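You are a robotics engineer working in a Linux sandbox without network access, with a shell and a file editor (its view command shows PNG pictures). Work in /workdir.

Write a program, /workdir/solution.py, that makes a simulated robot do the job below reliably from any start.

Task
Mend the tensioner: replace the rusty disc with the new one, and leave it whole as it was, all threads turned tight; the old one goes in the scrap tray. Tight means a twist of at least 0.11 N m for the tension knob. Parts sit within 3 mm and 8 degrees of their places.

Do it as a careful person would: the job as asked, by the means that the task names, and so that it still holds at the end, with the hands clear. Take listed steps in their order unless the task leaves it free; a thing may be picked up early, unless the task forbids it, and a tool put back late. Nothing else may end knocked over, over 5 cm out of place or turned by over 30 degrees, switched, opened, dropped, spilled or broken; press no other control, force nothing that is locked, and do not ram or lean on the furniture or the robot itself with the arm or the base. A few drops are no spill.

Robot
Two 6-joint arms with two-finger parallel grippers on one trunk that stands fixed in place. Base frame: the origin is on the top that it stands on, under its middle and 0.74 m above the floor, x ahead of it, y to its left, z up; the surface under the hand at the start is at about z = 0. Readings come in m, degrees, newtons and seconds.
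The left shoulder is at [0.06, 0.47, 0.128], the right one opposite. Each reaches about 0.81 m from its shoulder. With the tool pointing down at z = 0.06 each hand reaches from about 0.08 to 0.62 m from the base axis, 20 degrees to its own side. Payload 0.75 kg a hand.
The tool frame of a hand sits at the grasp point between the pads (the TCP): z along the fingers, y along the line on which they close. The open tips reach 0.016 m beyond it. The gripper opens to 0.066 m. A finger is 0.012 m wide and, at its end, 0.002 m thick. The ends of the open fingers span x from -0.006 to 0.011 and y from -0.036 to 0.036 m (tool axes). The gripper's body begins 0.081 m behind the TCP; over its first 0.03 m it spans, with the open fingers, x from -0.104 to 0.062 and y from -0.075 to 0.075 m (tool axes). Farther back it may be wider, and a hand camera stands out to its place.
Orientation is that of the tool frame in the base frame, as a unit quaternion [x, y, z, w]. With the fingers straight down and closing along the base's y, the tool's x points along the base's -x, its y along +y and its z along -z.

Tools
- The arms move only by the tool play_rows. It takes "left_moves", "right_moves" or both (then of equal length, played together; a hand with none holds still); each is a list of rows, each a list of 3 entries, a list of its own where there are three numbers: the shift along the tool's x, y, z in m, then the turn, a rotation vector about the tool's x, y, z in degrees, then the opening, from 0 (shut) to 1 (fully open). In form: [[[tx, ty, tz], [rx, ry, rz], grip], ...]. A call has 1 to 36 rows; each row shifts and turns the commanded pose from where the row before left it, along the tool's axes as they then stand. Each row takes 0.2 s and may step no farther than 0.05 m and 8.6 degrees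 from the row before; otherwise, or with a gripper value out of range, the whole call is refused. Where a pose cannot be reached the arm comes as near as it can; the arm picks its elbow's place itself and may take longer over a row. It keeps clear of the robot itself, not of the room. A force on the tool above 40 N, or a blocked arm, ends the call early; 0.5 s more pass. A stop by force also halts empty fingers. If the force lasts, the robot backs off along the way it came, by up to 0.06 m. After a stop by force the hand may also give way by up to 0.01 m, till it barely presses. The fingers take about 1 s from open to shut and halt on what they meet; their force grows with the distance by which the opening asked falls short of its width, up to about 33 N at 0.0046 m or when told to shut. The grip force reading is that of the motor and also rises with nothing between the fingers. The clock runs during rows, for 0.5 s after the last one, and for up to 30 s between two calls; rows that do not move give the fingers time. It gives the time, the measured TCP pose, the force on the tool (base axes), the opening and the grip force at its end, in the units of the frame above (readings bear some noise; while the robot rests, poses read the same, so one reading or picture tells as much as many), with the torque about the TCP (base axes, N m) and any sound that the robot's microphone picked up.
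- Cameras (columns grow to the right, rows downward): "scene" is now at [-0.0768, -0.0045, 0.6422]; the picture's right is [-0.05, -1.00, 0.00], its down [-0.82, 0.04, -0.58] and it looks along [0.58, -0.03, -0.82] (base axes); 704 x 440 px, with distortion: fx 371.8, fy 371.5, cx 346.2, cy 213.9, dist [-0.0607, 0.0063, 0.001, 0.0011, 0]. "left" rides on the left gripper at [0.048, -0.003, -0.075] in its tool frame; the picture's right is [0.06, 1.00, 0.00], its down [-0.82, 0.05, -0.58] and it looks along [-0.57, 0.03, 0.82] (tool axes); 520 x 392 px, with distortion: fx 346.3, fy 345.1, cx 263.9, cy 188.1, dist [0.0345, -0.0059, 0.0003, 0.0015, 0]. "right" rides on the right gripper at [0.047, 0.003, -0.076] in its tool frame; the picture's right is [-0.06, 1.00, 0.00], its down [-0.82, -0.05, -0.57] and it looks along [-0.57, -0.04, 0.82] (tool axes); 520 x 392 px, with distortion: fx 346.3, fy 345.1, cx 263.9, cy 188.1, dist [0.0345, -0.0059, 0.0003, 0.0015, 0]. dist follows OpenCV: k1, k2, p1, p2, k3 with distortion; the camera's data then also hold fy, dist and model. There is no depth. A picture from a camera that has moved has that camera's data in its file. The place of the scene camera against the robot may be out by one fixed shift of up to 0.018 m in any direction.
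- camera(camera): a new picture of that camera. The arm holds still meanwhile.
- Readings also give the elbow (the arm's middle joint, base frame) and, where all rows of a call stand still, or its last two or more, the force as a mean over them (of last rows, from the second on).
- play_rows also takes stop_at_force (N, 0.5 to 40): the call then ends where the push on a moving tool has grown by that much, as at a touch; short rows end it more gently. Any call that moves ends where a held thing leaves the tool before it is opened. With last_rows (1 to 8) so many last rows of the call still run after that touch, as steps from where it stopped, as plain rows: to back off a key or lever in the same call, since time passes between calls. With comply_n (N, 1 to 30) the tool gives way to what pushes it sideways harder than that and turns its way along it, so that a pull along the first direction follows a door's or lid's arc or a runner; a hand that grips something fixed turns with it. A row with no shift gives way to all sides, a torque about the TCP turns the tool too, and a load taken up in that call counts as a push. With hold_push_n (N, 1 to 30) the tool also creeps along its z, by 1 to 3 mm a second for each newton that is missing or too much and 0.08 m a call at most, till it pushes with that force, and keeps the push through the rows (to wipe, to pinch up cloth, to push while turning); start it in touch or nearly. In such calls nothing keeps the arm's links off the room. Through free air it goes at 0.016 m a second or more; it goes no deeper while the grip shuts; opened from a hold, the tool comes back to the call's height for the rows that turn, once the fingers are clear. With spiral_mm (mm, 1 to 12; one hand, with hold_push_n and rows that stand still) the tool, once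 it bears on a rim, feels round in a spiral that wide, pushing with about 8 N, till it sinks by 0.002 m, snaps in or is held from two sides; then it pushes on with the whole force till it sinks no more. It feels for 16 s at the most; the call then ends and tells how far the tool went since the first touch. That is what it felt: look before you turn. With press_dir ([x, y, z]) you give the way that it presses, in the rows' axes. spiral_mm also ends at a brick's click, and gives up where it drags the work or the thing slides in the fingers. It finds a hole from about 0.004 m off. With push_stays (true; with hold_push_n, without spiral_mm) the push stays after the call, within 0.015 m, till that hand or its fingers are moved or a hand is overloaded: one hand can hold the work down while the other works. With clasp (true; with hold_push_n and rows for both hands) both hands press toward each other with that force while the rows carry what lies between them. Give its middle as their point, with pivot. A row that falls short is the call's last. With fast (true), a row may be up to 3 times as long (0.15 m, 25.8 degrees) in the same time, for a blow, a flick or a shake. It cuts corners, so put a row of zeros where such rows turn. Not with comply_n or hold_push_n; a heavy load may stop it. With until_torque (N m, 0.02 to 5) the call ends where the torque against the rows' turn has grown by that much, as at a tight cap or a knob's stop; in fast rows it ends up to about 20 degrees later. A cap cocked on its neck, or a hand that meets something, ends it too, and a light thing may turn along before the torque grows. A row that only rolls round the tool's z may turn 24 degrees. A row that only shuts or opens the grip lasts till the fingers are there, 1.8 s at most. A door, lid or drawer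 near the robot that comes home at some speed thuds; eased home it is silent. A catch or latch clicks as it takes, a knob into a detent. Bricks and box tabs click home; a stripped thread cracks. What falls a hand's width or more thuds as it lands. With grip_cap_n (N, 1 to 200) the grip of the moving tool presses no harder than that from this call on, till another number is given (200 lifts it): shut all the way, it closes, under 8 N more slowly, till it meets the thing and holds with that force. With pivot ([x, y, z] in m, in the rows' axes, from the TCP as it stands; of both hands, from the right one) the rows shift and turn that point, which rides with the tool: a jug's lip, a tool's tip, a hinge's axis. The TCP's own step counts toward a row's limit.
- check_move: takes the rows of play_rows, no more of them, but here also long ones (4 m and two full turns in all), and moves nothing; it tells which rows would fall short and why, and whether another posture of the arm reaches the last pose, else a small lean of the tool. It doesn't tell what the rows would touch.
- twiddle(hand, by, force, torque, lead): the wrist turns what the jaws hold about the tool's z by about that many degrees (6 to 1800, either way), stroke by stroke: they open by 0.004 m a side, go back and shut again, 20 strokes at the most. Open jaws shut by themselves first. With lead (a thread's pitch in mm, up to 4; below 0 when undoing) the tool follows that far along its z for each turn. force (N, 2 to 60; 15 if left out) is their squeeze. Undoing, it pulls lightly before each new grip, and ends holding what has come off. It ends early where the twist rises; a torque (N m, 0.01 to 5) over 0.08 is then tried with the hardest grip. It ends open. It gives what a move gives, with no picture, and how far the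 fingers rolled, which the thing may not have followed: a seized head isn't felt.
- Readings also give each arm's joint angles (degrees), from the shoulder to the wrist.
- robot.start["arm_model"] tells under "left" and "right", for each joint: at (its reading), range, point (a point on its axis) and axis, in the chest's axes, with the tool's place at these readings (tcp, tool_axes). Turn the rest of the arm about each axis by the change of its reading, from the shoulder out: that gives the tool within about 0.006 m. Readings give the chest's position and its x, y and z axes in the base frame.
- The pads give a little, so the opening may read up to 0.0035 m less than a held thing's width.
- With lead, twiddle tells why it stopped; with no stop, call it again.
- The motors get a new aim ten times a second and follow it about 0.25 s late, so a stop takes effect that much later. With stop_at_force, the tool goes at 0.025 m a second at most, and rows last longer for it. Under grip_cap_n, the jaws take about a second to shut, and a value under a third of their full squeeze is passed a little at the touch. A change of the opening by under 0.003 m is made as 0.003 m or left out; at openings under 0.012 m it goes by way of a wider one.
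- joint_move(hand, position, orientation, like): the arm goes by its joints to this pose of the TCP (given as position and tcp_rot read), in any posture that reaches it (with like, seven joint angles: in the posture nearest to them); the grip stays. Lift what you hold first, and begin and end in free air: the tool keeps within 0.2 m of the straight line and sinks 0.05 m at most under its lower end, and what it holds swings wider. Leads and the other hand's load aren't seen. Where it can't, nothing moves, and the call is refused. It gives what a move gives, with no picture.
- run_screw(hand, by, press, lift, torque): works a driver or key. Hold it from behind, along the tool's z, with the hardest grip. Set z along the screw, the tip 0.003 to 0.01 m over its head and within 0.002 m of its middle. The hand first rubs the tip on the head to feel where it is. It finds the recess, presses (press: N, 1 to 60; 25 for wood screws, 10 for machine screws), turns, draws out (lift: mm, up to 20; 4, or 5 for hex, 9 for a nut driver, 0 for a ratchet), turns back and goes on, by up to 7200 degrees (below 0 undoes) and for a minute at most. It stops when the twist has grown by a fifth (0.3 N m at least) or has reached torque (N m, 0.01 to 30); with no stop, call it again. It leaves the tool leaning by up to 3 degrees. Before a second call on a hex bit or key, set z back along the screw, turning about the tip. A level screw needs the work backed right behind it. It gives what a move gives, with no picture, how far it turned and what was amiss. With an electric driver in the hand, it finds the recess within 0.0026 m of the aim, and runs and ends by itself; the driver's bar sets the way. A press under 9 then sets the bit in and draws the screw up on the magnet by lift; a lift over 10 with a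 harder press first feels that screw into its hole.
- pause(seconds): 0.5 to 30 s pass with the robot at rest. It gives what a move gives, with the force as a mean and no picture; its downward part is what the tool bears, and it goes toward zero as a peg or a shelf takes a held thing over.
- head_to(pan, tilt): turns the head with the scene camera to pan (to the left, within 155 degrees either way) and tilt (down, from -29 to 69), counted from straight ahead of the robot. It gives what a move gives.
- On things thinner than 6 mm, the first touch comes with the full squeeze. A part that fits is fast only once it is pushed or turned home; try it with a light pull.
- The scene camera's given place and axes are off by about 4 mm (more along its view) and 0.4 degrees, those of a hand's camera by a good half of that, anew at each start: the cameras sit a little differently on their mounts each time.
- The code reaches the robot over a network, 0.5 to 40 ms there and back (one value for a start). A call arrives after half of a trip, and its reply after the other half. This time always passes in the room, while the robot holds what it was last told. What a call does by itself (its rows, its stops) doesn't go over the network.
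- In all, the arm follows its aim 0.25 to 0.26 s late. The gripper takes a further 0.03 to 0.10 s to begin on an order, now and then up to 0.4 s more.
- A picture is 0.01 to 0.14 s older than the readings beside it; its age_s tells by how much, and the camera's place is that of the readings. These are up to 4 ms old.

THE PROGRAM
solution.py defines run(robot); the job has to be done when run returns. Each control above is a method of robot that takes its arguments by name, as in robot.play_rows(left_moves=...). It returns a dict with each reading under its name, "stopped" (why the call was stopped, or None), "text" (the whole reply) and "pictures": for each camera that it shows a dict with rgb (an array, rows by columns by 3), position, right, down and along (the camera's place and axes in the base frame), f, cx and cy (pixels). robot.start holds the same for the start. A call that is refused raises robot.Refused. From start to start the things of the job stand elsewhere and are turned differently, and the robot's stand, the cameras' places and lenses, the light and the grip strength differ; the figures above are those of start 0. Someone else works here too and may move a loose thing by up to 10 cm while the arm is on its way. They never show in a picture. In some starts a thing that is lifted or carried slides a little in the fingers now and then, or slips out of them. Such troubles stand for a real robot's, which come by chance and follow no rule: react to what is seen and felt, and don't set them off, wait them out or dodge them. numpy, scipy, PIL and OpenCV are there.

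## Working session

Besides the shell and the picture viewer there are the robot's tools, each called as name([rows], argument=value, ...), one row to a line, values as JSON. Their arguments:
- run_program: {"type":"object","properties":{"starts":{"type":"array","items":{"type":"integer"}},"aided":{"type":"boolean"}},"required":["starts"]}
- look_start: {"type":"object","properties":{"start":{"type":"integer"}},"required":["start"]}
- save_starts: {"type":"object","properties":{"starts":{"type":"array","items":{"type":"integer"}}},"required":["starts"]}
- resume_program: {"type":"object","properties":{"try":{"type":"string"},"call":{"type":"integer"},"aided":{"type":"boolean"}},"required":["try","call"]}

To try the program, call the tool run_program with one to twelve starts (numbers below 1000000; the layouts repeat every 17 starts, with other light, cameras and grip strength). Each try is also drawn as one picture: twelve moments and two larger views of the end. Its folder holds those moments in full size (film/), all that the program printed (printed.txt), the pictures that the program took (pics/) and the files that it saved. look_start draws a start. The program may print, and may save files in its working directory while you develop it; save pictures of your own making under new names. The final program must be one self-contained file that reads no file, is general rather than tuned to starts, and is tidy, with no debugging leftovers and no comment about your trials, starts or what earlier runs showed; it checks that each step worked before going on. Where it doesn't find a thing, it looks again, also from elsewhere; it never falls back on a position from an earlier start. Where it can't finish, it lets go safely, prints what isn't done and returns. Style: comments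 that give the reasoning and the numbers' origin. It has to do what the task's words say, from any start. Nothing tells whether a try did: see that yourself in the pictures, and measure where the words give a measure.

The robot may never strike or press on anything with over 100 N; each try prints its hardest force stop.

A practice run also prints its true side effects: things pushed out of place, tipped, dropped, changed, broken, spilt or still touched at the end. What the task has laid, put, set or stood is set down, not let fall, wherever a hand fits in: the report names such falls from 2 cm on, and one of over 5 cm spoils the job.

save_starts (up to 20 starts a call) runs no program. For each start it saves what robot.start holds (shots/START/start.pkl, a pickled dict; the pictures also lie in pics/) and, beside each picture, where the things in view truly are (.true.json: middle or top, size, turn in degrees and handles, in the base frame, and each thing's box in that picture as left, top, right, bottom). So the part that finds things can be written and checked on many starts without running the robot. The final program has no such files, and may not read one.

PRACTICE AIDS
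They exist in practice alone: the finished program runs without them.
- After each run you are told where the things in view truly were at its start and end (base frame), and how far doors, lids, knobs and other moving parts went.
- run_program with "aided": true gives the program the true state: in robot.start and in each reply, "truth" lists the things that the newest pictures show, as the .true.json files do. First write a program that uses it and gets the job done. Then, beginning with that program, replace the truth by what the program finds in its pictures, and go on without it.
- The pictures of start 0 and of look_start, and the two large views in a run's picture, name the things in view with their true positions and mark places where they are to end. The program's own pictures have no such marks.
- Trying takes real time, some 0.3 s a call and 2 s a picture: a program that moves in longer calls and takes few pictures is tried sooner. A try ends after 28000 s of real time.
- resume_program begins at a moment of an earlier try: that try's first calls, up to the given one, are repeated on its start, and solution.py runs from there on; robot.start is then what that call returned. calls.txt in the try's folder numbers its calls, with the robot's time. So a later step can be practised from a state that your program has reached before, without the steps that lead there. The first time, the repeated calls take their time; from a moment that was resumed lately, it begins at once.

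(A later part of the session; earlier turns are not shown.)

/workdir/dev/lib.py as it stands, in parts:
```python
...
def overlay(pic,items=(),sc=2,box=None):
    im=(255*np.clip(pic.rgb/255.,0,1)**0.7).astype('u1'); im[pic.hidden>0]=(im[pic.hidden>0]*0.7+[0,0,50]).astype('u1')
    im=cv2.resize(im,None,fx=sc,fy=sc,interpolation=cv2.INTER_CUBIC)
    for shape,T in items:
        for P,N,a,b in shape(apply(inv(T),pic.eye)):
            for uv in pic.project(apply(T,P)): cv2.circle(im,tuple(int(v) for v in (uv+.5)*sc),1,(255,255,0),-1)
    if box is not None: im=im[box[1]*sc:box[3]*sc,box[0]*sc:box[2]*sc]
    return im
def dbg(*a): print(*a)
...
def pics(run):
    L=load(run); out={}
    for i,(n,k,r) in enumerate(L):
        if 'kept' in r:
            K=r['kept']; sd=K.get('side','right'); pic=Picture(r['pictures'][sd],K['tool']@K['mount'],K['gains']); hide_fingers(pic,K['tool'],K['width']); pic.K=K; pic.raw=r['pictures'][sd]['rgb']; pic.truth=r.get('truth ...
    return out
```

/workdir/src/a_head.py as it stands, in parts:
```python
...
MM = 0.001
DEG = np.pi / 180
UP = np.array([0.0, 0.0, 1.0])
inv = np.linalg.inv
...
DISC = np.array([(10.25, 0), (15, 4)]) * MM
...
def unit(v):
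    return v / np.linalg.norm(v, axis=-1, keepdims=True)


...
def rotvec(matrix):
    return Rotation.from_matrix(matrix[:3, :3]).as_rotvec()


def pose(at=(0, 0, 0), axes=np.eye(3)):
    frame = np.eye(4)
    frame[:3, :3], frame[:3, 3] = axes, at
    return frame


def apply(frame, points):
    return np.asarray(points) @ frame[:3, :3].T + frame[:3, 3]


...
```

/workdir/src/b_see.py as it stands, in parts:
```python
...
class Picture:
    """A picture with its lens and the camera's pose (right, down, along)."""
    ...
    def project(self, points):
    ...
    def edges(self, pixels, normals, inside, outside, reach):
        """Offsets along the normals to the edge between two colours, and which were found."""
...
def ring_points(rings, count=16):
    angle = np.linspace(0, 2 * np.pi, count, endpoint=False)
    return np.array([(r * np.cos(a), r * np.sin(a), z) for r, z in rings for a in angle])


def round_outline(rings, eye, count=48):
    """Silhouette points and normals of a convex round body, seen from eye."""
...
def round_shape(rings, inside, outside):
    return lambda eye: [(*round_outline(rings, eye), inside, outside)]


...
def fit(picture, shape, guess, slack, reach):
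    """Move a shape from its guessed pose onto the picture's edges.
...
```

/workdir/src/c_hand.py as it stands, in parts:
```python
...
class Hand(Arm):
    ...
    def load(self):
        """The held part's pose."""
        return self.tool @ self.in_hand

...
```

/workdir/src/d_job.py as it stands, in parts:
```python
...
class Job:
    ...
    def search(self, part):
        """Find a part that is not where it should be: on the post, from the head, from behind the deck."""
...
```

```bash
cd /workdir && cat > /tmp/a.py <<'E'
import glob,re,numpy as np,collections
np.set_printoptions(precision=2,suppress=True)
def vec(s): return np.array(s.split(),float)
S=collections.defaultdict(list)
for d in sorted(glob.glob('runs/018_start*')+glob.glob('runs/020_start*')+glob.glob('runs/023_start*')):
    part=None;k=0
    for l in open(d+'/dbg.txt'):
        m=re.search(r'grip (knob|spring cup|new disc|rusty disc)',l)
        if m: part=m[1];k=0
        m=re.search(r'=== step (\d)',l)
        if m: st=m[1]
        m=re.search(r'in hand \[(.*?)\] \[(.*?)\] (\d+) ([\d.]+)',l)
        if m:
            dv=vec(m[2])-vec(m[1]); S[(part,st,min(k,2))].append(dv); k+=1
            if np.abs(dv).max()>1.0: print(d[-3:],part,st,k,l.strip())
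for k,v in sorted(S.items()): print(k,len(v),np.median(v,0),np.std(v,0))
E
python /tmp/a.py; grep -h "^.*truth" dev/lib.py | head -2; python - <<'E'
import pickle
L=pickle.load(open('/workdir/runs/023_start606/log.pkl','rb'))
for i in (147,149,156,161,167,187):
    t=L[i][2].get('truth')
    print(i,[x for x in (t or []) if 'new' in str(x)][:1])
E
```

```text
205 spring cup 3 1 75   in hand [ 3.39  0.   19.34] [ 6.34 -0.   19.4 ] 5 0.14
206 spring cup 3 1 78   in hand [ 3.48  0.   19.85] [ 7.43  0.01 19.91] 10 0.27
207 spring cup 3 1 81   in hand [ 4.08  0.   20.69] [ 7.78 -0.04 20.72] 7 0.18
207 spring cup 6 1 184   in hand [ 3.04  0.   19.53] [ 4.83  0.04 19.52] 5 0.14
208 spring cup 3 1 73   in hand [ 3.43  0.   19.7 ] [ 5.28  0.02 19.73] 5 0.14
208 rusty disc 4 1 137   in hand [ 3.49  0.   18.18] [ 3.23  0.   16.14] 34 1.0
212 rusty disc 4 1 122   in hand [ 4.12  0.   16.34] [ 4.81 -0.03 15.28] 26 0.76
213 rusty disc 4 1 135   in hand [ 3.57  0.   15.95] [ 3.2   0.   14.87] 34 1.0
219 spring cup 3 1 75   in hand [ 3.37  0.   19.12] [ 7.33 -0.01 19.2 ] 7 0.2
219 new disc 5 1 150   in hand [ 2.27  0.   13.36] [ 1.14  0.01 12.94] 4 0.12
219 spring cup 6 1 172   in hand [ 3.16  0.   19.66] [ 6.75  0.01 19.72] 10 0.29
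400 spring cup 3 1 77   in hand [ 3.98  0.   19.61] [ 7.04  0.02 19.68] 3 0.08
405 rusty disc 4 1 106   in hand [ 3.53  0.   15.23] [ 2.37 -0.02 14.69] 36 1.0
408 spring cup 3 1 75   in hand [ 3.31  0.   19.83] [ 6.88  0.01 19.93] 10 0.27
408 spring cup 6 1 161   in hand [ 3.09  0.   19.07] [ 6.15  0.01 19.08] 4 0.11
410 spring cup 3 1 75   in hand [ 3.14  0.   20.18] [ 6.39  0.01 20.22] 1 0.03
410 rusty disc 4 1 96   in hand [ 3.49  0.   15.26] [ 3.39 -0.01 14.15] 28 0.82
410 spring cup 6 1 166   in hand [ 2.82  0.   19.19] [ 0.44 -0.   19.12] 3 0.09
414 spring cup 3 1 73   in hand [ 3.35  0.   19.14] [ 5.17 -0.01 19.16] 3 0.08
414 spring cup 6 1 167   in hand [ 3.33  0.   19.59] [ 5.26  0.01 19.59] 2 0.05
415 rusty disc 4 1 136   in hand [ 4.6   0.   17.57] [ 4.73  0.05 16.25] 36 1.0
416 spring cup 3 1 75   in hand [ 2.9   0.   19.78] [ 4.37 -0.04 20.06] 15 0.42
600 rusty disc 4 1 130   in hand [ 3.1   0.   15.51] [ 3.21  0.02 14.25] 28 0.8
601 new disc 5 4 159   in hand [ 5.24 -0.07 12.46] [ 6.29 -0.1  12.31] 11 0.33
601 new disc 5 5 165   in hand [ 5.24 -0.07 12.46] [ 6.28 -0.11 12.32] 11 0.33
601 new disc 5 6 172   in hand [ 5.24 -0.07 12.46] [ 6.26 -0.11 12.33] 11 0.33
603 spring cup 3 1 76   in hand [ 3.83  0.   19.22] [ 5.05  0.   19.61] 16 0.46
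605 knob 2 1 61   in hand [ 0.28  0.   18.32] [ 1.47 -0.03 18.02] 13 0.39
606 new disc 5 9 187   in hand [ 5.45  0.02 12.5 ] [ 6.57  0.05 13.08] 9 0.27
607 spring cup 3 1 81   in hand [ 4.21  0.   19.68] [ 7.08 -0.01 19.79] 5 0.13
609 rusty disc 4 1 99   in hand [ 4.35  0.   15.37] [ 3.25 -0.01 15.15] 35 1.0
609 knob 7 1 197   in hand [ 0.83  0.   18.43] [-0.26  0.03 18.11] 22 0.63
610 rusty disc 4 1 98   in hand [ 3.32  0.   14.87] [ 4.9  -0.03 14.65] 31 0.89
('knob', '2', 0) 36 [ 0.24 -0.01 -0.24] [0.32 0.02 0.15]
('knob', '2', 1) 1 [ 0.11  0.   -0.16] [0. 0. 0.]
('knob', '7', 0) 34 [ 0.06  0.   -0.21] [0.37 0.02 0.19]
('knob', '7', 1) 34 [-0.21  0.    0.41] [0.2  0.01 0.07]
('knob', '7', 2) 53 [-0.2   0.01  0.31] [0.13 0.02 0.11]
('new disc', '5', 0) 36 [ 0.03 -0.02 -0.14] [0.34 0.02 0.22]
('new disc', '5', 1) 35 [ 0.03 -0.01 -0.04] [0.15 0.01 0.25]
('new disc', '5', 2) 33 [ 0.1   0.   -0.07] [0.38 0.02 0.21]
('rusty disc', '4', 0) 71 [ 0.18  0.   -0.44] [0.45 0.03 0.39]
('spring cup', '3', 0) 36 [0.54 0.01 0.12] [1.37 0.03 0.17]
('spring cup', '6', 0) 35 [0.07 0.   0.02] [1.04 0.05 0.11]
('spring cup', '6', 1) 35 [-0.13  0.02  0.  ] [0.32 0.06 0.05]
('spring cup', '6', 2) 19 [-0.01 -0.01  0.03] [0.17 0.05 0.05]
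            K=r['kept']; sd=K.get('side','right'); pic=Picture(r['pictures'][sd],K['tool']@K['mount'],K['gains']); hide_fingers(pic,K['tool'],K['width']); pic.K=K; pic.raw=r['pictures'][sd]['rgb']; pic.truth=r.get('truth'); out[i]=pic
147 [{'name': 'new disc', 'centre': [0.161, -0.26, 0.043], 'size': [0.031, 0.029, 0.004], 'yaw': 90.0, 'tilt': 1, 'foot_top_z': [0.041, 0.045]}]
149 [{'name': 'new disc', 'centre': [0.212, -0.072, 0.116], 'size': [0.031, 0.029, 0.004], 'yaw': 91.0, 'tilt': 1, 'foot_top_z': [0.113, 0.118]}]
156 [{'name': 'new disc', 'centre': [0.215, -0.071, 0.113], 'size': [0.031, 0.029, 0.004], 'yaw': 91.0, 'tilt': 4, 'foot_top_z': [0.11, 0.116]}]
161 [{'name': 'new disc', 'centre': [0.215, -0.071, 0.111], 'size': [0.031, 0.029, 0.004], 'yaw': 91.0, 'tilt': 4, 'foot_top_z': [0.108, 0.114]}]
167 [{'name': 'new disc', 'centre': [0.215, -0.071, 0.111], 'size': [0.031, 0.029, 0.004], 'yaw': 91.0, 'tilt': 4, 'foot_top_z': [0.108, 0.114]}]
187 [{'name': 'new disc', 'centre': [0.216, -0.072, 0.111], 'size': [0.031, 0.029, 0.004], 'yaw': 108.0, 'tilt': 14, 'foot_top_z': [0.104, 0.118]}]
```

```bash
cd /workdir && cat > /tmp/c1.py <<'E'
import sys; sys.path.insert(0,'/workdir/dev')
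from lib import *
import lib
D=[]
for d in sorted(glob.glob('/workdir/runs/020_start*')+glob.glob('/workdir/runs/023_start*')):
    run=d.split('/')[-1]
    for i,p in pics(run).items():
        if p.K['held']=='new disc':
            t=[x for x in (p.truth or []) if x['name']=='new disc']
            D.append((run[-3:],i,p.raw,p.frame,p.lens,p.dist,p.hidden,p.K,t[0] if t else None))
pickle.dump(D,open('/tmp/newdisc.pkl','wb')); print(len(D))
E
python /tmp/c1.py && cat > /tmp/c2.py <<'E'
import sys; sys.path.insert(0,'/workdir/dev')
from lib import *
np.set_printoptions(precision=2,suppress=True,linewidth=200)
D=pickle.load(open('/tmp/newdisc.pkl','rb'))
def mk(d):
    p=Picture.__new__(Picture); p.rgb=d[2].astype(np.float32)*d[7]['gains']; p.frame,p.lens,p.dist,p.hidden,p.K=d[3:8]; p.t=d[8]; p.run=d[0]; p.i=d[1]; return p
PS=[mk(d) for d in D]
first={}
for p in PS: first.setdefault(p.run,p)
if __name__=='__main__':
  out=[]
  for p in first.values():
    f,good,share=fit(p,round_shape(DISC,'not mat','mat'),p.K['tool']@p.K['in_hand'],np.r_[2*MM,.1*MM,2*MM,0,0,0],10)
    res=[]
    for r in (2.8,3.0,3.2,3.4):
        def hole(eye):
            P=ring_points([(r*MM,1*MM)],24); ray=unit(P-eye); t=np.cross(UP,P*[1,1,0]); n=unit(np.cross(t,ray)); n*=np.sign((n*P*[1,1,0]).sum(1))[:,None]
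            yield P,n,'not ','not '
        g,gd,sh=fit(p,hole,f,np.r_[2*MM,2*MM,0,0,0,0],4); res.append(np.r_[(inv(f)@g)[:2,3]/MM,gd])
    print(p.run,good,*res); out.append(res)
  print(np.median(out,0))
  ims=[cv2.resize(overlay(p,[],1)[110:170,240:300],None,fx=4,fy=4,interpolation=cv2.INTER_CUBIC) for p in PS[:40]]
  cv2.imwrite('/tmp/s.png',np.vstack([np.hstack(ims[k:k+8]) for k in range(0,40,8)])[...,::-1])
E
python /tmp/c2.py
```

```text
75
400 29 [-0.04 -0.05 16.  ] [-0.05 -0.02 20.  ] [ 0.21  0.01 13.  ] [ 0.52  0.01 19.  ]
404 26 [-0.07  0.02 15.  ] [ 0.06  0.02 17.  ] [ 0.51 -0.05 23.  ] [ 0.58 -0.07 21.  ]
405 27 [ 0.06 -0.   18.  ] [ 0.09 -0.02 21.  ] [ 0.48  0.03 17.  ] [ 0.66 -0.03 23.  ]
407 26 [ 0.16  0.14 13.  ] [ 0.04 -0.05 18.  ] [ 0.47  0.01 16.  ] [ 0.64 -0.05 18.  ]
408 27 [ 0.01 -0.12 18.  ] [ 0.06  0.01 20.  ] [ 0.36  0.06 17.  ] [ 0.59 -0.   21.  ]
409 27 [-0.04  0.   16.  ] [ 0.06  0.07 18.  ] [ 0.52 -0.08 21.  ] [ 0.6  -0.11 22.  ]
410 22 [ 0.08 -0.08 15.  ] [ 0.21 -0.09 14.  ] [ 0.59 -0.06 19.  ] [ 0.69  0.01 20.  ]
411 30 [-0.02 -0.16 15.  ] [-0.03 -0.03 17.  ] [ 0.5   0.02 22.  ] [ 0.54 -0.02 23.  ]
413 29 [-0.02 -0.07 17.  ] [-0.01 -0.05 21.  ] [ 0.43 -0.04 18.  ] [ 0.58 -0.06 22.  ]
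414 20 [-0.1  -0.38 14.  ] [-0.06 -0.17 14.  ] [ 0.24 -0.   15.  ] [ 0.45 -0.01 19.  ]
415 25 [-0.03 -0.27 15.  ] [ 0.07 -0.1  16.  ] [ 0.53 -0.18 21.  ] [ 0.62 -0.12 24.  ]
416 25 [ 0.    0.18 14.  ] [ 0.09  0.19 14.  ] [ 0.51  0.03 18.  ] [ 0.62 -0.   19.  ]
600 29 [-0.01  0.19 16.  ] [ 0.07  0.01 17.  ] [ 0.49 -0.08 21.  ] [ 0.59 -0.09 23.  ]
601 11 [-0.09 -0.14 16.  ] [-0.03 -0.19 18.  ] [ 0.33 -0.17 20.  ] [ 0.5  -0.11 22.  ]
603 26 [ 0.03 -0.07 18.  ] [ 0.14 -0.1  18.  ] [ 0.59 -0.07 23.  ] [ 0.64 -0.06 23.  ]
604 27 [-0.02 -0.01 16.  ] [ 0.01  0.15 17.  ] [ 0.48  0.15 19.  ] [ 0.51  0.03 19.  ]
605 30 [-0.06 -0.1  15.  ] [ 0.06 -0.   17.  ] [ 0.4   0.04 20.  ] [ 0.53  0.   21.  ]
606 28 [-0.02 -0.13 16.  ] [ 0.03  0.02 18.  ] [ 0.45 -0.04 20.  ] [ 0.58 -0.04 24.  ]
607 29 [-0.   -0.01 14.  ] [ 0.03 -0.08 17.  ] [ 0.37 -0.11 16.  ] [ 0.55 -0.03 23.  ]
608 30 [-0.07 -0.2  15.  ] [ 0.01  0.01 19.  ] [ 0.38  0.02 20.  ] [ 0.53 -0.03 21.  ]
609 28 [-0.05 -0.04 16.  ] [-0.02 -0.06 19.  ] [ 0.32 -0.06 15.  ] [ 0.51 -0.05 22.  ]
610 6 [-0.11 -0.21 18.  ] [-0.06 -0.12 18.  ] [ 0.28  0.   18.  ] [ 0.41 -0.04 20.  ]
611 30 [-0.02  0.15 15.  ] [ 0.04 -0.06 18.  ] [ 0.37 -0.02 18.  ] [ 0.55 -0.04 22.  ]
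[[-0.02 -0.07 16.  ]
 [ 0.04 -0.03 18.  ]
 [ 0.45 -0.02 19.  ]
 [ 0.58 -0.04 22.  ]]
```

View /tmp/s.png

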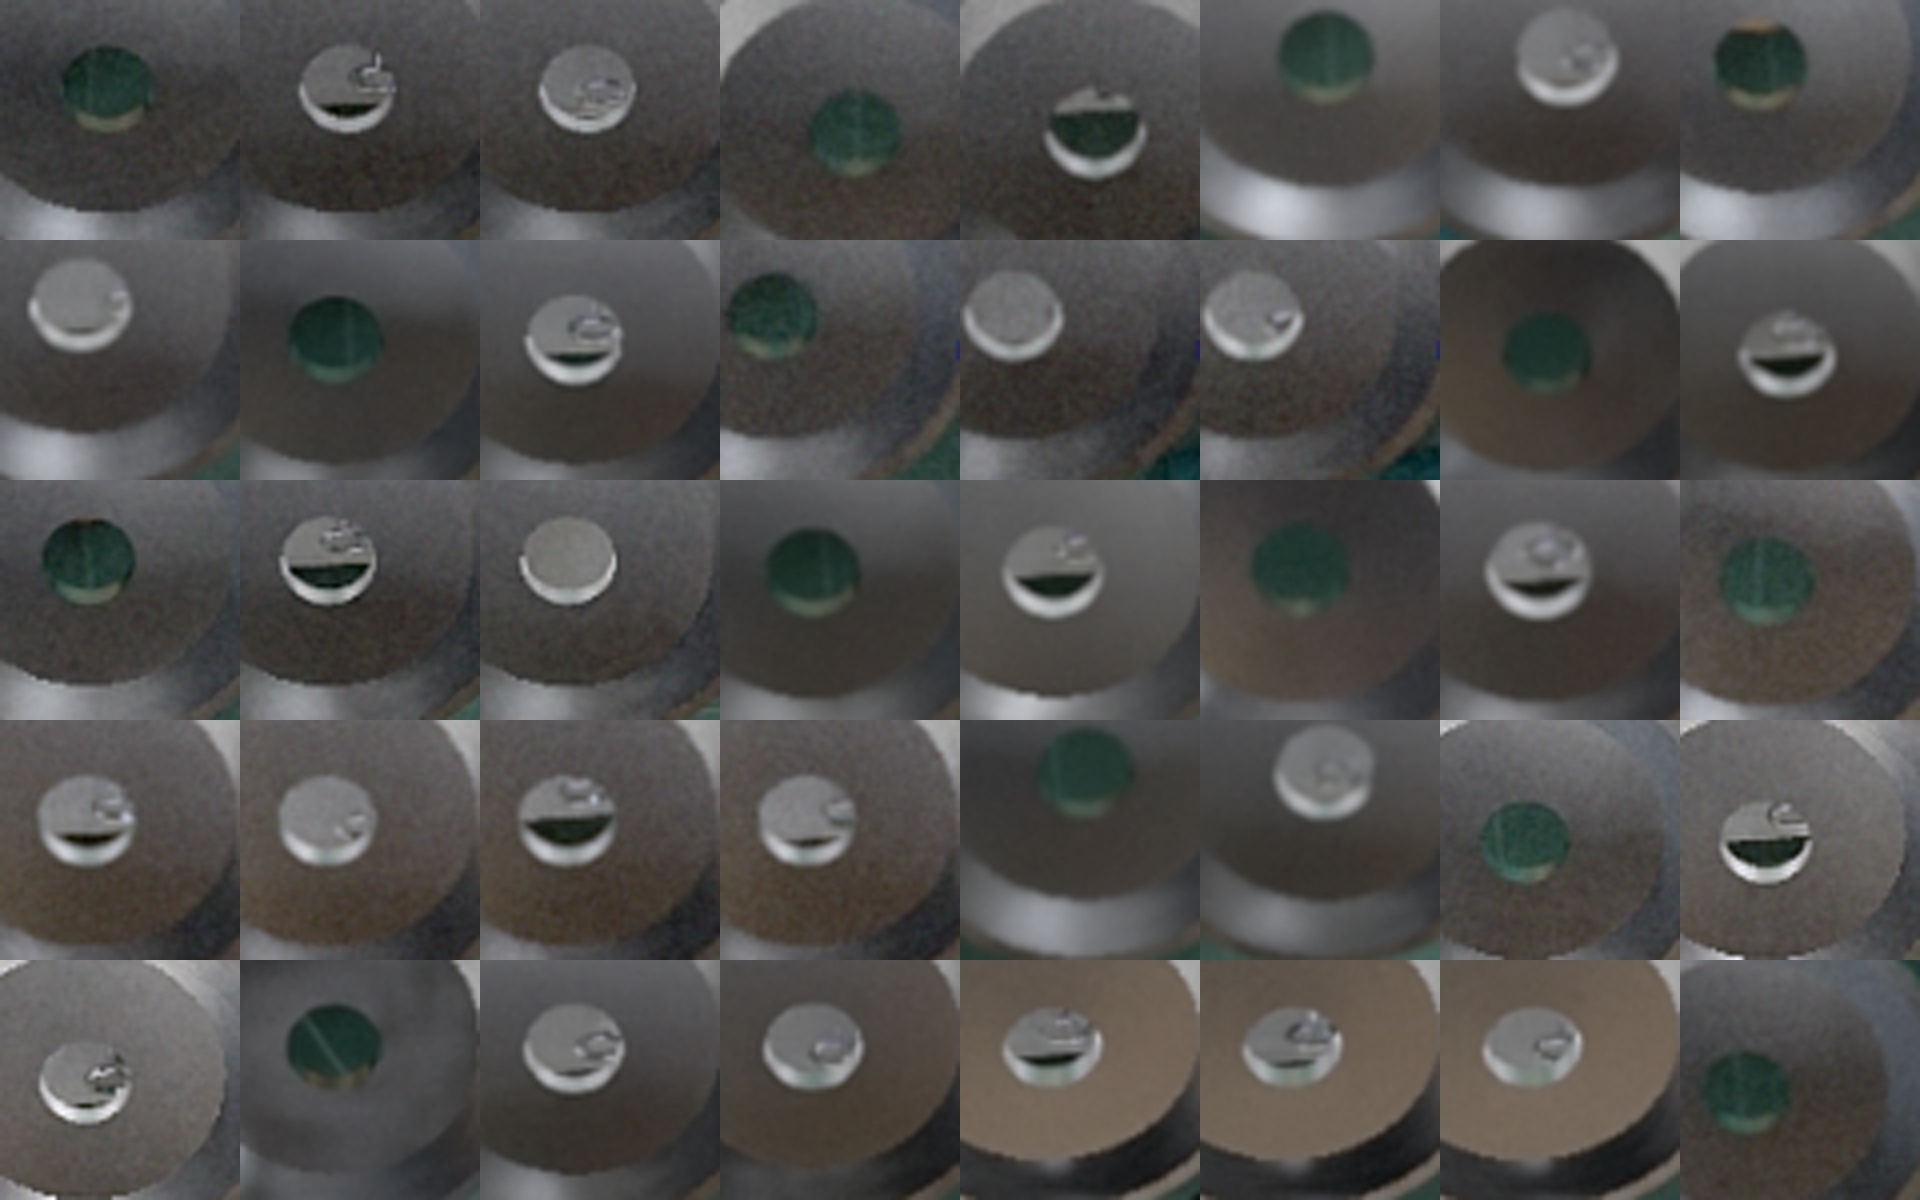

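```bash
cd /workdir && cat > /tmp/c3.py <<'E'
exec(open('/tmp/c2.py').read().split("if __name__")[0])
def circle(r,z,eye,n=24):
    P=ring_points([(r,z)],n); N=unit(np.cross(np.cross(UP,P),P-eye)); return P,N*np.sign((N*P*[1,1,0]).sum(1))[:,None]
if __name__=='__main__':
 for r0,z0 in ((3.4,2.0),(10.25,1.5)):
  out=[]
  for p in PS:
    if p.t is None or p.t['tilt']>7: continue
    f=p.K['tool']@p.K['in_hand']
    if p is first[p.run]:
        f,good,share=fit(p,round_shape(DISC,'not mat','mat'),f,np.r_[2*MM,.1*MM,2*MM,0,0,0],10)
        if good<20: continue
    elif [q for q in PS if q.run==p.run][1] is not p: continue
    eye=apply(inv(f),p.eye); r,z=r0*MM,z0*MM
    for reach in (3,2,1.5):
        P,N=circle(r,z,eye,48); px=p.project(apply(f,P)); ac=unit((N@f[:3,:3].T@p.frame[:3,:3])[:,:2]); sc=((p.project(apply(f,P+1e-5*N))-px)*ac).sum(1)/1e-5
        m,fd=p.edges(px,ac,'not ','not ',reach)
        A=np.c_[(N*unit(P*[1,1,0])).sum(1),N[:,2]]*sc[:,None]; w=fd*1.
        for _ in range(4):
            s=np.linalg.lstsq(A*w[:,None],m*w,rcond=None)[0]; w=fd/np.sqrt(1+((m-A@s)/0.5)**2)
        r+=s[0]; z+=s[1]
    out.append((p is first[p.run],r/MM,z/MM,fd.sum(),(np.abs(m-A@s)[fd]<1).sum()))
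  out=np.array(out)
  for k in (1,0): print(k,np.median(out[out[:,0]==k],0),np.std(out[out[:,0]==k],0))
E
python /tmp/c3.py
```

```text
1 [ 1.    3.32  2.15 45.   45.  ] [0.   0.03 0.13 3.22 3.55]
0 [ 0.    3.38  2.2  48.   48.  ] [0.   0.02 0.19 1.   2.37]
1 [ 1.   10.3   2.12 40.   37.  ] [0.   0.04 0.08 4.48 4.57]
0 [ 0.   10.29  2.16 40.   39.  ] [0.   0.03 0.19 2.78 2.92]
```

```bash
cd /workdir && cat > /tmp/c4.py <<'E'
exec(open('/tmp/c3.py').read().rsplit("if __name__",1)[0])
def shape(eye):
    yield *round_outline(DISC,eye),'not mat','mat'
    yield *circle(3.35*MM,2.15*MM,eye),'not ','not '
    yield *circle(10.3*MM,2.15*MM,eye,32),'not ','not '
rng=np.random.default_rng(0)
for p in PS:
    g=first[p.run].K['in_hand']; o=[]
    for reach,off in ((6,(0,0,0)),(10,(0,0,0)),(10,(1.5,0,0)),(10,(0,0,-2))):
        f,good,share=fit(p,shape,p.K['tool']@g@pose(np.array(off)*MM),np.r_[2*MM,.1*MM,2*MM,0,8*DEG,0],reach)
        h=inv(p.K['tool'])@f; o.append(f"{(h@pose(2*MM*UP))[[0,2],3]/MM} {rotvec(inv(g)@h)[1]/DEG:5.1f} {good:2d} {share:.2f}")
    print(p.run,p.i,'T',p.t and p.t['tilt'],' | '.join(o))
E
python /tmp/c4.py
```

```text
400 191 T 0 [ 3.91 13.26]  -0.7 71 0.79 | [ 3.91 13.26]  -0.7 71 0.79 | [ 3.87 13.34]  -0.8 72 0.80 | [ 3.83 13.44]  -1.0 72 0.80
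400 193 T 1 [ 4.16 12.77]   0.1 61 0.68 | [ 4.15 12.8 ]   0.1 61 0.68 | [ 4.1  12.88]  -0.1 61 0.68 | [ 4.02 13.06]  -0.4 61 0.68
400 198 T 1 [ 4.03 13.03]  -0.4 65 0.72 | [ 4.03 13.03]  -0.4 65 0.72 | [ 3.98 13.15]  -0.6 65 0.72 | [ 3.9  13.32]  -0.9 65 0.72
404 146 T 0 [ 2.79 12.67]  -0.1 67 0.73 | [ 2.79 12.67]  -0.1 67 0.73 | [ 2.73 12.79]  -0.3 68 0.74 | [ 2.63 12.98]  -0.7 68 0.74
404 148 T 5 [ 2.72 12.73]  -0.0 61 0.66 | [ 2.72 12.73]  -0.0 61 0.66 | [ 2.67 12.81]  -0.2 61 0.66 | [ 2.57 13.03]  -0.6 63 0.68
405 155 T 0 [ 3.45 12.64]  -0.2 80 0.88 | [ 3.45 12.64]  -0.2 79 0.87 | [ 3.42 12.7 ]  -0.4 79 0.87 | [ 3.38 12.81]  -0.6 79 0.87
405 157 T 1 [ 3.45 12.58]   0.0 62 0.68 | [ 3.45 12.59]   0.0 62 0.68 | [ 3.4  12.69]  -0.2 62 0.68 | [ 3.34 12.84]  -0.4 62 0.68
407 154 T 0 [ 3.88 13.6 ]  -0.7 73 0.79 | [ 3.89 13.59]  -0.7 73 0.79 | [ 3.86 13.65]  -0.8 73 0.79 | [ 3.77 13.84]  -1.2 74 0.80
407 156 T 2 [ 3.97 13.35]  -0.1 61 0.66 | [ 3.97 13.35]  -0.0 61 0.66 | [ 3.91 13.48]  -0.3 61 0.66 | [ 3.87 13.57]  -0.5 61 0.66
408 137 T 0 [ 3.57 12.01]   0.0 71 0.79 | [ 3.57 12.01]   0.0 71 0.79 | [ 3.53 12.08]  -0.1 71 0.79 | [ 3.48 12.2 ]  -0.4 72 0.79
408 139 T 0 [ 3.55 12.04]   0.3 66 0.73 | [ 3.55 12.04]   0.3 66 0.73 | [ 3.49 12.17]   0.1 67 0.74 | [ 3.44 12.28]  -0.1 67 0.74
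409 140 T 1 [ 3.87 11.96]  -0.3 70 0.77 | [ 3.87 11.96]  -0.3 71 0.78 | [ 3.83 12.04]  -0.4 71 0.78 | [ 3.79 12.14]  -0.6 71 0.78
409 142 T 1 [ 4.04 11.59]   0.5 60 0.66 | [ 4.04 11.59]   0.5 60 0.66 | [ 3.99 11.69]   0.3 60 0.66 | [ 3.92 11.86]   0.1 60 0.66
409 149 T 1 [ 4.03 11.6 ]   0.8 66 0.73 | [ 4.03 11.6 ]   0.8 66 0.73 | [ 3.98 11.7 ]   0.6 66 0.73 | [ 3.9  11.87]   0.3 66 0.73
410 143 T 0 [ 3.34 12.65]   0.7 64 0.71 | [ 3.36 12.6 ]   0.8 65 0.71 | [ 3.3  12.73]   0.6 65 0.71 | [ 3.2  12.94]   0.2 66 0.73
410 145 T 1 [ 3.42 12.31]   1.4 57 0.63 | [ 3.42 12.31]   1.4 57 0.63 | [ 3.35 12.45]   1.1 57 0.63 | [ 3.26 12.64]   0.8 58 0.64
411 163 T 0 [ 3.84 12.4 ]  -0.4 77 0.85 | [ 3.84 12.4 ]  -0.4 77 0.85 | [ 3.8  12.48]  -0.6 77 0.85 | [ 3.74 12.61]  -0.8 78 0.85
411 165 T 1 [ 3.84 12.43]  -0.8 64 0.70 | [ 3.84 12.43]  -0.8 64 0.70 | [ 3.79 12.52]  -0.9 64 0.70 | [ 3.72 12.68]  -1.2 64 0.70
411 172 T 1 [ 3.86 12.39]  -0.7 66 0.73 | [ 3.86 12.38]  -0.7 66 0.73 | [ 3.82 12.47]  -0.8 65 0.71 | [ 3.75 12.63]  -1.1 65 0.71
413 144 T 0 [ 4.24 12.53]  -0.0 71 0.78 | [ 4.23 12.54]  -0.1 71 0.78 | [ 4.22 12.57]  -0.1 71 0.78 | [ 4.18 12.66]  -0.3 71 0.78
413 146 T 6 [ 4.38 12.25]   1.0 62 0.69 | [ 4.38 12.26]   1.0 62 0.69 | [ 4.34 12.34]   0.8 62 0.69 | [ 4.28 12.47]   0.6 62 0.69
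414 146 T 0 [ 2.74 12.54]  -0.6 65 0.71 | [ 2.74 12.55]  -0.6 65 0.71 | [ 2.7  12.62]  -0.8 65 0.71 | [ 2.68 12.69]  -1.0 65 0.71
414 148 T 1 [ 2.9  12.16]   0.6 65 0.71 | [ 2.9  12.16]   0.6 65 0.71 | [ 2.86 12.23]   0.5 65 0.71 | [ 2.81 12.35]   0.3 65 0.71
415 157 T 0 [ 3.66 12.09]   0.8 79 0.90 | [ 3.66 12.11]   0.7 78 0.89 | [ 3.62 12.18]   0.6 78 0.89 | [ 3.57 12.29]   0.4 78 0.89
415 159 T 1 [ 3.6 12.2]   0.3 66 0.75 | [ 3.6  12.21]   0.2 66 0.75 | [ 3.55 12.31]   0.0 66 0.75 | [ 3.48 12.44]  -0.2 66 0.74
415 166 T 1 [ 3.67 12.07]   0.8 69 0.78 | [ 3.67 12.07]   0.8 69 0.78 | [ 3.63 12.15]   0.6 69 0.78 | [ 3.57 12.27]   0.4 69 0.78
415 173 T 1 [ 3.65 12.09]   0.9 64 0.73 | [ 3.65 12.08]   0.9 64 0.73 | [ 3.6  12.18]   0.8 64 0.73 | [ 3.53 12.32]   0.5 64 0.72
415 180 T 2 [ 3.55 12.32]   0.6 67 0.76 | [ 3.55 12.31]   0.6 67 0.76 | [ 3.5  12.41]   0.4 67 0.75 | [ 3.43 12.56]   0.2 67 0.75
416 166 T 0 [ 4.03 11.53]   1.2 69 0.77 | [ 4.04 11.51]   1.2 70 0.78 | [ 4.  11.6]   1.0 67 0.74 | [ 3.95 11.72]   0.8 67 0.74
416 168 T 4 [ 4.   11.57]   1.0 66 0.73 | [ 4.   11.57]   1.0 66 0.73 | [ 3.94 11.71]   0.8 66 0.73 | [ 3.89 11.83]   0.6 66 0.73
600 151 T 1 [ 4.2  11.97]  -0.1 77 0.85 | [ 4.21 11.94]  -0.1 76 0.84 | [ 4.16 12.06]  -0.3 77 0.85 | [ 4.1  12.16]  -0.4 77 0.85
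600 153 T 6 [ 4.33 11.69]   0.3 65 0.72 | [ 4.34 11.69]   0.3 65 0.72 | [ 4.28 11.79]   0.2 65 0.72 | [ 4.2  11.95]  -0.1 65 0.72
600 160 T 6 [ 4.35 11.64]   0.0 64 0.71 | [ 4.35 11.64]   0.0 64 0.71 | [ 4.31 11.74]  -0.1 64 0.71 | [ 4.19 11.97]  -0.5 65 0.71
601 145 T 0 [ 4.24 10.92]   1.1 63 0.71 | [ 4.24 10.91]   1.1 63 0.71 | [ 4.2  11.01]   1.0 63 0.71 | [ 4.14 11.15]   0.6 64 0.71
601 147 T 0 [ 4.33 10.71]   0.7 65 0.73 | [ 4.37 10.62]   0.8 66 0.74 | [ 4.32 10.74]   0.6 66 0.74 | [ 4.24 10.9 ]   0.3 66 0.74
601 154 T 5 [ 4.41 10.8 ]   4.6 68 0.76 | [ 4.41 10.8 ]   4.6 68 0.76 | [ 4.36 10.91]   4.4 69 0.78 | [ 4.3  11.04]   4.2 69 0.78
601 159 T 12 [ 4.28 10.91]  10.7 62 0.72 | [ 4.28 10.92]  10.7 62 0.72 | [ 4.18 11.12]  10.5 63 0.73 | [ 4.1  11.31]  10.4 64 0.74
601 165 T 12 [ 4.28 10.93]  10.8 63 0.73 | [ 4.28 10.93]  10.8 63 0.73 | [ 4.17 11.16]  10.5 64 0.74 | [ 4.09 11.35]  10.4 63 0.73
601 172 T 12 [ 4.29 10.92]  10.8 63 0.73 | [ 4.3  10.91]  10.8 63 0.73 | [ 4.2  11.12]  10.6 62 0.72 | [ 4.11 11.3 ]  10.4 64 0.74
603 148 T 0 [ 2.85 11.85]   0.2 72 0.79 | [ 2.86 11.84]   0.3 71 0.78 | [ 2.81 11.93]   0.1 72 0.79 | [ 2.75 12.05]  -0.2 72 0.79
603 150 T 5 [ 2.88 11.73]   1.1 62 0.68 | [ 2.88 11.73]   1.1 62 0.68 | [ 2.82 11.84]   1.0 62 0.68 | [ 2.77 11.94]   0.8 62 0.68
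603 157 T 4 [ 2.82 11.82]   0.9 66 0.73 | [ 2.82 11.82]   0.9 66 0.73 | [ 2.77 11.92]   0.7 66 0.73 | [ 2.71 12.04]   0.6 66 0.73
603 164 T 4 [ 2.85 11.75]   1.1 66 0.73 | [ 2.85 11.75]   1.1 66 0.73 | [ 2.79 11.85]   0.9 66 0.73 | [ 2.73 11.99]   0.6 67 0.74
603 171 T 4 [ 2.86 11.75]   1.2 65 0.71 | [ 2.86 11.75]   1.2 65 0.71 | [ 2.81 11.86]   1.0 65 0.71 | [ 2.75 11.96]   0.9 65 0.71
603 178 T 5 [ 2.9  11.68]   2.2 64 0.71 | [ 2.9  11.68]   2.2 64 0.71 | [ 2.85 11.78]   2.0 64 0.71 | [ 2.79 11.9 ]   1.8 64 0.71
603 184 T 5 [ 2.81 11.9 ]   2.1 66 0.73 | [ 2.8  11.92]   2.1 66 0.73 | [ 2.75 12.02]   2.0 66 0.73 | [ 2.69 12.14]   1.7 66 0.73
603 188 T 5 [ 2.79 11.91]   3.0 69 0.77 | [ 2.79 11.91]   3.0 69 0.77 | [ 2.75 12.  ]   2.8 69 0.77 | [ 2.69 12.11]   2.7 69 0.77
603 194 T 5 [ 2.88 11.75]   3.3 68 0.76 | [ 2.88 11.75]   3.4 68 0.76 | [ 2.83 11.85]   3.2 68 0.76 | [ 2.77 11.97]   3.0 68 0.76
603 198 T 5 [ 2.78 11.95]   2.8 69 0.77 | [ 2.79 11.93]   2.9 69 0.77 | [ 2.73 12.05]   2.7 69 0.77 | [ 2.68 12.14]   2.6 68 0.75
603 205 T 5 [ 2.85 11.82]   3.4 70 0.78 | [ 2.84 11.83]   3.3 70 0.78 | [ 2.79 11.94]   3.2 70 0.78 | [ 2.74 12.04]   3.0 70 0.78
604 140 T 0 [ 3.67 11.89]  -0.7 69 0.77 | [ 3.65 11.95]  -0.8 70 0.77 | [ 3.62 12.01]  -0.9 70 0.77 | [ 3.57 12.11]  -1.1 70 0.77
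604 142 T 1 [ 3.84 11.51]   0.0 61 0.68 | [ 3.84 11.51]   0.1 61 0.68 | [ 3.8  11.59]  -0.1 61 0.68 | [ 3.74 11.72]  -0.3 61 0.68
604 148 T 0 [ 3.86 11.47]   0.0 61 0.68 | [ 3.86 11.47]   0.0 61 0.68 | [ 3.81 11.57]  -0.1 61 0.68 | [ 3.76 11.67]  -0.3 61 0.68
605 135 T 1 [ 3.79 12.37]  -0.4 73 0.80 | [ 3.79 12.38]  -0.4 73 0.80 | [ 3.76 12.44]  -0.5 73 0.80 | [ 3.72 12.54]  -0.7 73 0.80
605 137 T 0 [ 3.79 12.35]  -0.2 63 0.69 | [ 3.79 12.35]  -0.3 63 0.69 | [ 3.75 12.43]  -0.4 63 0.69 | [ 3.69 12.58]  -0.7 63 0.69
605 144 T 0 [ 3.87 12.19]   0.2 67 0.74 | [ 3.87 12.19]   0.2 67 0.74 | [ 3.83 12.27]  -0.0 67 0.74 | [ 3.76 12.42]  -0.3 67 0.74
606 147 T 1 [ 3.75 11.8 ]   0.5 80 0.89 | [ 3.75 11.81]   0.4 80 0.89 | [ 3.72 11.87]   0.3 80 0.89 | [ 3.67 11.96]   0.2 80 0.89
606 149 T 1 [ 3.72 11.85]   0.6 68 0.76 | [ 3.72 11.85]   0.6 68 0.76 | [ 3.68 11.93]   0.4 68 0.76 | [ 3.63 12.03]   0.3 68 0.76
606 156 T 4 [ 3.87 11.7 ]   3.9 67 0.74 | [ 3.87 11.7 ]   3.9 67 0.74 | [ 3.8  11.85]   3.6 69 0.77 | [ 3.75 11.95]   3.4 68 0.76
606 161 T 4 [ 3.89 11.63]   4.2 68 0.76 | [ 3.89 11.63]   4.2 68 0.76 | [ 3.84 11.72]   4.1 68 0.76 | [ 3.79 11.83]   3.9 68 0.76
606 167 T 4 [ 3.85 11.75]   4.0 68 0.76 | [ 3.84 11.75]   4.0 68 0.76 | [ 3.8  11.84]   3.9 68 0.76 | [ 3.75 11.94]   3.7 68 0.76
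606 171 T 4 [ 3.86 11.69]   4.3 66 0.73 | [ 3.86 11.7 ]   4.3 66 0.73 | [ 3.81 11.79]   4.1 66 0.73 | [ 3.76 11.91]   3.9 66 0.73
606 176 T 4 [ 3.86 11.7 ]   4.3 67 0.74 | [ 3.86 11.7 ]   4.3 67 0.74 | [ 3.81 11.8 ]   4.1 67 0.74 | [ 3.75 11.92]   3.9 67 0.74
606 180 T 5 [ 3.84 11.7 ]   5.5 72 0.82 | [ 3.81 11.77]   5.4 71 0.81 | [ 3.79 11.81]   5.4 72 0.82 | [ 3.75 11.9 ]   5.2 72 0.81
606 187 T 14 [ 3.71 12.04]  13.5 59 0.69 | [ 4.69 12.41]   5.6 31 0.35 | [ 3.54 12.37]  13.2 61 0.72 | [ 4.42 12.96]   4.8 31 0.34
607 146 T 0 [ 3.52 13.09]  -0.5 79 0.88 | [ 3.52 13.09]  -0.5 79 0.88 | [ 3.48 13.17]  -0.7 79 0.88 | [ 3.42 13.29]  -0.9 79 0.88
607 148 T 1 [ 3.65 12.79]   0.0 65 0.72 | [ 3.65 12.79]   0.0 65 0.72 | [ 3.58 12.92]  -0.2 65 0.72 | [ 3.5 13.1]  -0.5 65 0.72
608 192 T 0 [ 2.86 12.12]  -0.7 76 0.83 | [ 2.87 12.12]  -0.7 76 0.83 | [ 2.83 12.2 ]  -0.9 76 0.83 | [ 2.8  12.26]  -1.0 77 0.84
608 194 T 5 [ 2.92 12.  ]  -0.6 65 0.71 | [ 2.92 12.  ]  -0.6 65 0.71 | [ 2.88 12.09]  -0.7 65 0.71 | [ 2.82 12.22]  -1.0 65 0.71
609 147 T 0 [ 2.69 12.71]  -0.9 79 0.86 | [ 2.7  12.68]  -0.9 79 0.86 | [ 2.64 12.8 ]  -1.1 80 0.87 | [ 2.6  12.88]  -1.3 81 0.88
609 149 T 1 [ 2.76 12.57]  -0.9 60 0.66 | [ 2.76 12.57]  -0.9 60 0.66 | [ 2.68 12.73]  -1.2 61 0.66 | [ 2.62 12.86]  -1.4 61 0.66
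610 147 T 0 [ 4.85 13.05]   1.2 54 0.60 | [ 4.86 13.05]   1.2 54 0.60 | [ 4.8  13.16]   1.0 54 0.60 | [ 4.73 13.33]   0.8 54 0.60
610 149 T 1 [ 4.99 12.77]   0.7 61 0.68 | [ 5.01 12.72]   0.8 60 0.67 | [ 4.94 12.88]   0.5 61 0.68 | [ 4.86 13.05]   0.2 61 0.68
611 142 T 0 [ 3.33 12.51]  -1.7 84 0.91 | [ 3.33 12.52]  -1.7 84 0.91 | [ 3.31 12.56]  -1.8 84 0.91 | [ 3.27 12.65]  -2.0 84 0.91
611 144 T 2 [ 3.48 12.17]  -1.3 65 0.71 | [ 3.47 12.19]  -1.3 65 0.71 | [ 3.44 12.27]  -1.5 66 0.73 | [ 3.39 12.37]  -1.7 67 0.73
```

```bash
cd /workdir && sed -n '/=== step 7/,/grip knob/p' runs/020_start414/dbg.txt | cut -c1-130 | head -20;  awk '/=== step 7/{f=1} f' runs/020_start414/dbg.txt | cut -c1-130 | sed -n 18,70p; awk '/=== step 7/{f=1} f' runs/023_start608/dbg.txt | grep -v "  move" | cut -c1-130 | head -30
```

```text
183 === step 7 284.4
183   fetch knob right [0.3651, -0.1108, 0.009] 0.2282 0.0 0.0171
184        move r 10 [ 1.33  0.77 -1.43] F [ 0.9  0.5 -0.3] 
185   seen knob 9.1949 [-0.32 -0.25  0.17] 36 0.75
186        move r 7 [-0.99  0.82 -0.86] F [-1.6 -0.8 -0.8] 
187   seen knob 9.4918 [-0.12  0.15  0.3 ] 33 0.69
188        move r 5 [-0.7   0.58 -0.87] F [ 0.4 -0.2  0. ] 
189   seen knob 9.7559 [0.1  0.08 0.26] 35 0.73
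190        move r 4 [-0.21  0.95 -0.  ] F [-1.6 -1.7 -0.7] 
192   grip knob 293.6 [-0.11  0.65 -0.2 ] w 0.0262 F [-0.5 -0.8  0.6]
199        move r 4 [-0.85  0.84 -0.01] F [-0.6 -2.  -0.8] 
200        move r 4 [ 0.25 -0.46 -0.21] F [-0.5 -1.1 -0.6] 
201 !! play_rows 307.0 ["stopped in row 6 (right hand): the force on the tool changed by as much as was asked; the commanded pose 
201        move r 17 [  0.25   0.04 -10.01] F [-2.2 -2.3 -0.7] *
201   probe knob -2.0076
202        move r 6 [ 0.05 -2.06  1.29] F [-1.5 -2.5 -1.6] 
203   deck [-0.06 -0.09  0.01] [-0.    0.    0.28] 38 0.36 [nan 1.  0.9]
203   in hand [-0.13 -0.02 18.8 ] [-0.1  -0.03 19.3 ] 10 0.29
204        move r 5 [ 0.49 -0.56  0.01] F [ 0.2 -0.5 -0.3] 
205 !! play_rows 312.4 ["stopped in row 7 (right hand): the force on the tool changed by as much as was asked; the commanded pose 
205        move r 16 [ 2.29 -0.56 -9.29] F [-1.  -3.9 -1.9] *
205   probe knob -1.2936
206        move r 7 [ 1.29 -0.76 -1.49] F [ 0.4  0.9 -0.6] 
207   deck [ 0.01 -0.05  0.04] [-0.    0.   -0.12] 38 0.37 [nan 1.  0.9]
207   in hand [-0.13 -0.02 18.8 ] [ 0.16 -0.03 19.09] 7 0.2
208        move r 5 [ 0.   -0.6   0.14] F [-0.1 -0.3 -0.4] 
209 !! play_rows 318.3 ["stopped in row 9 (right hand): the force on the tool changed by as much as was asked; the commanded pose 
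209        move r 16 [ 1.3   0.6  -9.26] F [-1.5 -3.7 -1.2] *
209   probe knob -1.256
210        move r 7 [-0.5   0.2   1.64] F [-0.4 -1.7 -1.1] 
211   deck [-0.26 -0.01 -0.03] [-0. -0.  0.] 37 0.35 [nan 1.  0.9]
211   in hand [-0.13 -0.02 18.8 ] [ 0.07 -0.03 19.17] 8 0.23
212        move r 5 [ 0.44 -1.62 -0.88] F [0.9 1.3 0. ] 
213        move r 4 [-0.36 -0.52  0.22] F [1.5 2.5 0.8] 
214 !! play_rows 325.4 ["stopped in row 8 (right hand): the force on the tool changed by as much as was asked; the commanded pose 
214        move r 16 [  0.74  -0.02 -10.08] F [-2.  -3.  -0.3] *
214   probe knob -2.0842
215 !! play_rows 330.4 ['stopped in row 4 (right hand): it sank and bears again, or is held from two sides; the commanded pose is 
215   spiral 4.7155 [-0.9 -1.2 -1.6]
217        move r 4 [0.28 1.46 0.27] F [1.  0.4 0.1] 
219        move r 4 [ 0.88 -0.54 -2.23] F [ 0.3  1.9 -0.2] 
220        move r 4 [ 0.78 -0.24 -1.33] F [-1.2 -1.4 -2. ] 
221        move r 4 [ 0.18 -0.64 -1.03] F [ 0.3  1.  -0.3] 
222   grip knob 341.1 [ 0.58 -0.44 -1.43] w 0.0262 F [-0.1 -0.2 -0.2]
224   stroke 345.4 78.0667 [ 0.4 -0.2  3. ] [-0.09  0.1   0.  ] 0.0255
227   deck [-0.16  0.27 -0.01] [ 0. -0.  0.] 40 0.34 [nan  1.  1.]
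229        move r 4 [ 0.52 -0.17 -0.67] F [-1.  -0.6 -0.5] 
230   grip knob 353.7 [ 0.82  0.43 -0.77] w 0.0258 F [-1.3  0.5  4.2]
232   stroke 358.0 77.1333 [-0.3 -0.3  1. ] [ 0.02 -0.06 -0.03] 0.0258
235   deck [ 0.52 -0.18 -0.04] [0.  0.  0.1] 47 0.41 [nan  1.  1.]
237   grip knob 365.1 [ 1.54  0.65 -1.05] w 0.0265 F [0.  0.6 1.7]
239   stroke 369.4 76.2 [-1.2 -0.3 -0.3] [-0.02 -0.15  0.06] 0.0265
242   deck [-0.61  0.22 -0.04] [ 0.   -0.   -0.12] 39 0.35 [nan  1.  1.]
244        move r 4 [-0.07  0.47 -1.22] F [0.9 0.8 0.1] 
245        move r 4 [0.13 0.27 0.48] F [-1.  -2.  -1.1] 
246   grip knob 378.9 [ 0.13 -0.23  0.58] w 0.0258 F [-0.3  0.9  0.6]
248   stroke 383.2 75.2667 [-0.1  1.4 -0.3] [-0.07  0.01  0.03] 0.0252
251   deck [ 0.14  0.01 -0.03] [ 0.   -0.    0.12] 37 0.33 [nan nan  1.]
253   grip knob 390.6 [0.37 0.18 0.22] w 0.0258 F [1.2 1.  1.8]
255   stroke 394.9 74.3333 [-0.2 -0.1  4.1] [-0.09  0.04  0.02] 0.0258
258   deck [ 0.42  0.02 -0.02] [0.  0.  0.2] 42 0.38 [nan nan  1.]
260   grip knob 401.6 [ 0.29 -0.4  -0.24] w 0.0262 F [-0.8 -1.5 -0.4]
263   stroke 412.1 73.4 [-0.9 -1.7 -0.6] [ 0.04 -0.08  0.04] 0.0258
235 === step 7 364.5
235   fetch knob right [0.4104, -0.149, 0.0109] -0.0764 0.0 0.0151
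237   seen knob 11.0023 [0.26 0.34 0.08] 38 0.79
239   seen knob 11.237 [-0.35 -0.54  0.23] 35 0.73
241   seen knob 11.4393 [ 0.22 -0.12  0.2 ] 32 0.67
246   grip knob 376.6 [-0.54  0.1   0.31] w 0.0253 F [-0.1 -0.3  0.3]
248   in hand [ 0.52  0.   18.54] [ 0.94  0.   18.18] 21 0.64
250   deck [ 0.15 -0.43 -0.2 ] [ 0.02  0.   -0.08] 43 0.4 [nan  1.  1.]
250   in hand [ 0.94  0.   18.18] [ 0.78 -0.01 18.7 ] 11 0.32
255 !! play_rows 390.5 ["stopped in row 8 (right hand): the force on the tool changed by as much as was asked; the commanded pose 
255   probe knob -1.1764
257   deck [-0.09  0.06  0.12] [-0.03  0.    0.06] 42 0.39 [nan  1.  1.]
257   in hand [ 0.94  0.   18.18] [ 0.72 -0.02 18.67] 13 0.38
262 !! play_rows 400.8 ["stopped in row 9 (right hand): the force on the tool changed by as much as was asked; the commanded pose 
262   probe knob 1.876
264   deck [ 0.11  0.1  -0.18] [ 0.08 -0.    0.1 ] 53 0.43 [nan 1.  0.9]
264   in hand [ 0.72 -0.02 18.67] [ 0.64 -0.02 19.04] 13 0.38
268 !! play_rows 409.7 ["stopped in row 9 (right hand): the force on the tool changed by as much as was asked; the commanded pose 
268   probe knob 0.3722
270   deck [-0.21 -0.25  0.11] [-0.02 -0.   -0.04] 41 0.39 [nan 1.  0.9]
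270   in hand [ 0.64 -0.02 19.04] [ 0.36 -0.02 19.44] 15 0.44
274 !! play_rows 419.1 ["stopped in row 12 (right hand): the force on the tool changed by as much as was asked; the commanded pose
274   probe knob 4.8587
278   grip knob 425.6 [-0.98 -0.16 -1.03] w 0.0253 F [-1.4 -2.3 -0.6]
280   stroke 429.8 78.0667 [0.3 1.5 0. ] [-0.12  0.16  0.  ] 0.0253
283   deck [ 0.82  0.14 -0.25] [ 0.02  0.   -0.06] 56 0.42 [nan  1.  1.]
286   grip knob 438.1 [ 0.54  0.35 -0.31] w 0.0262 F [-1.4 -0.6 -0.5]
288   stroke 442.5 77.1333 [-0.6 -1.3  1. ] [-0.04  0.07  0.04] 0.0262
291   deck [0.15 0.01 0.03] [ 0.   -0.    0.05] 53 0.42 [nan  1.  1.]
293   grip knob 449.2 [ 0.2  -0.17 -1.01] w 0.0265 F [-0.9 -0.9 -0.8]
```

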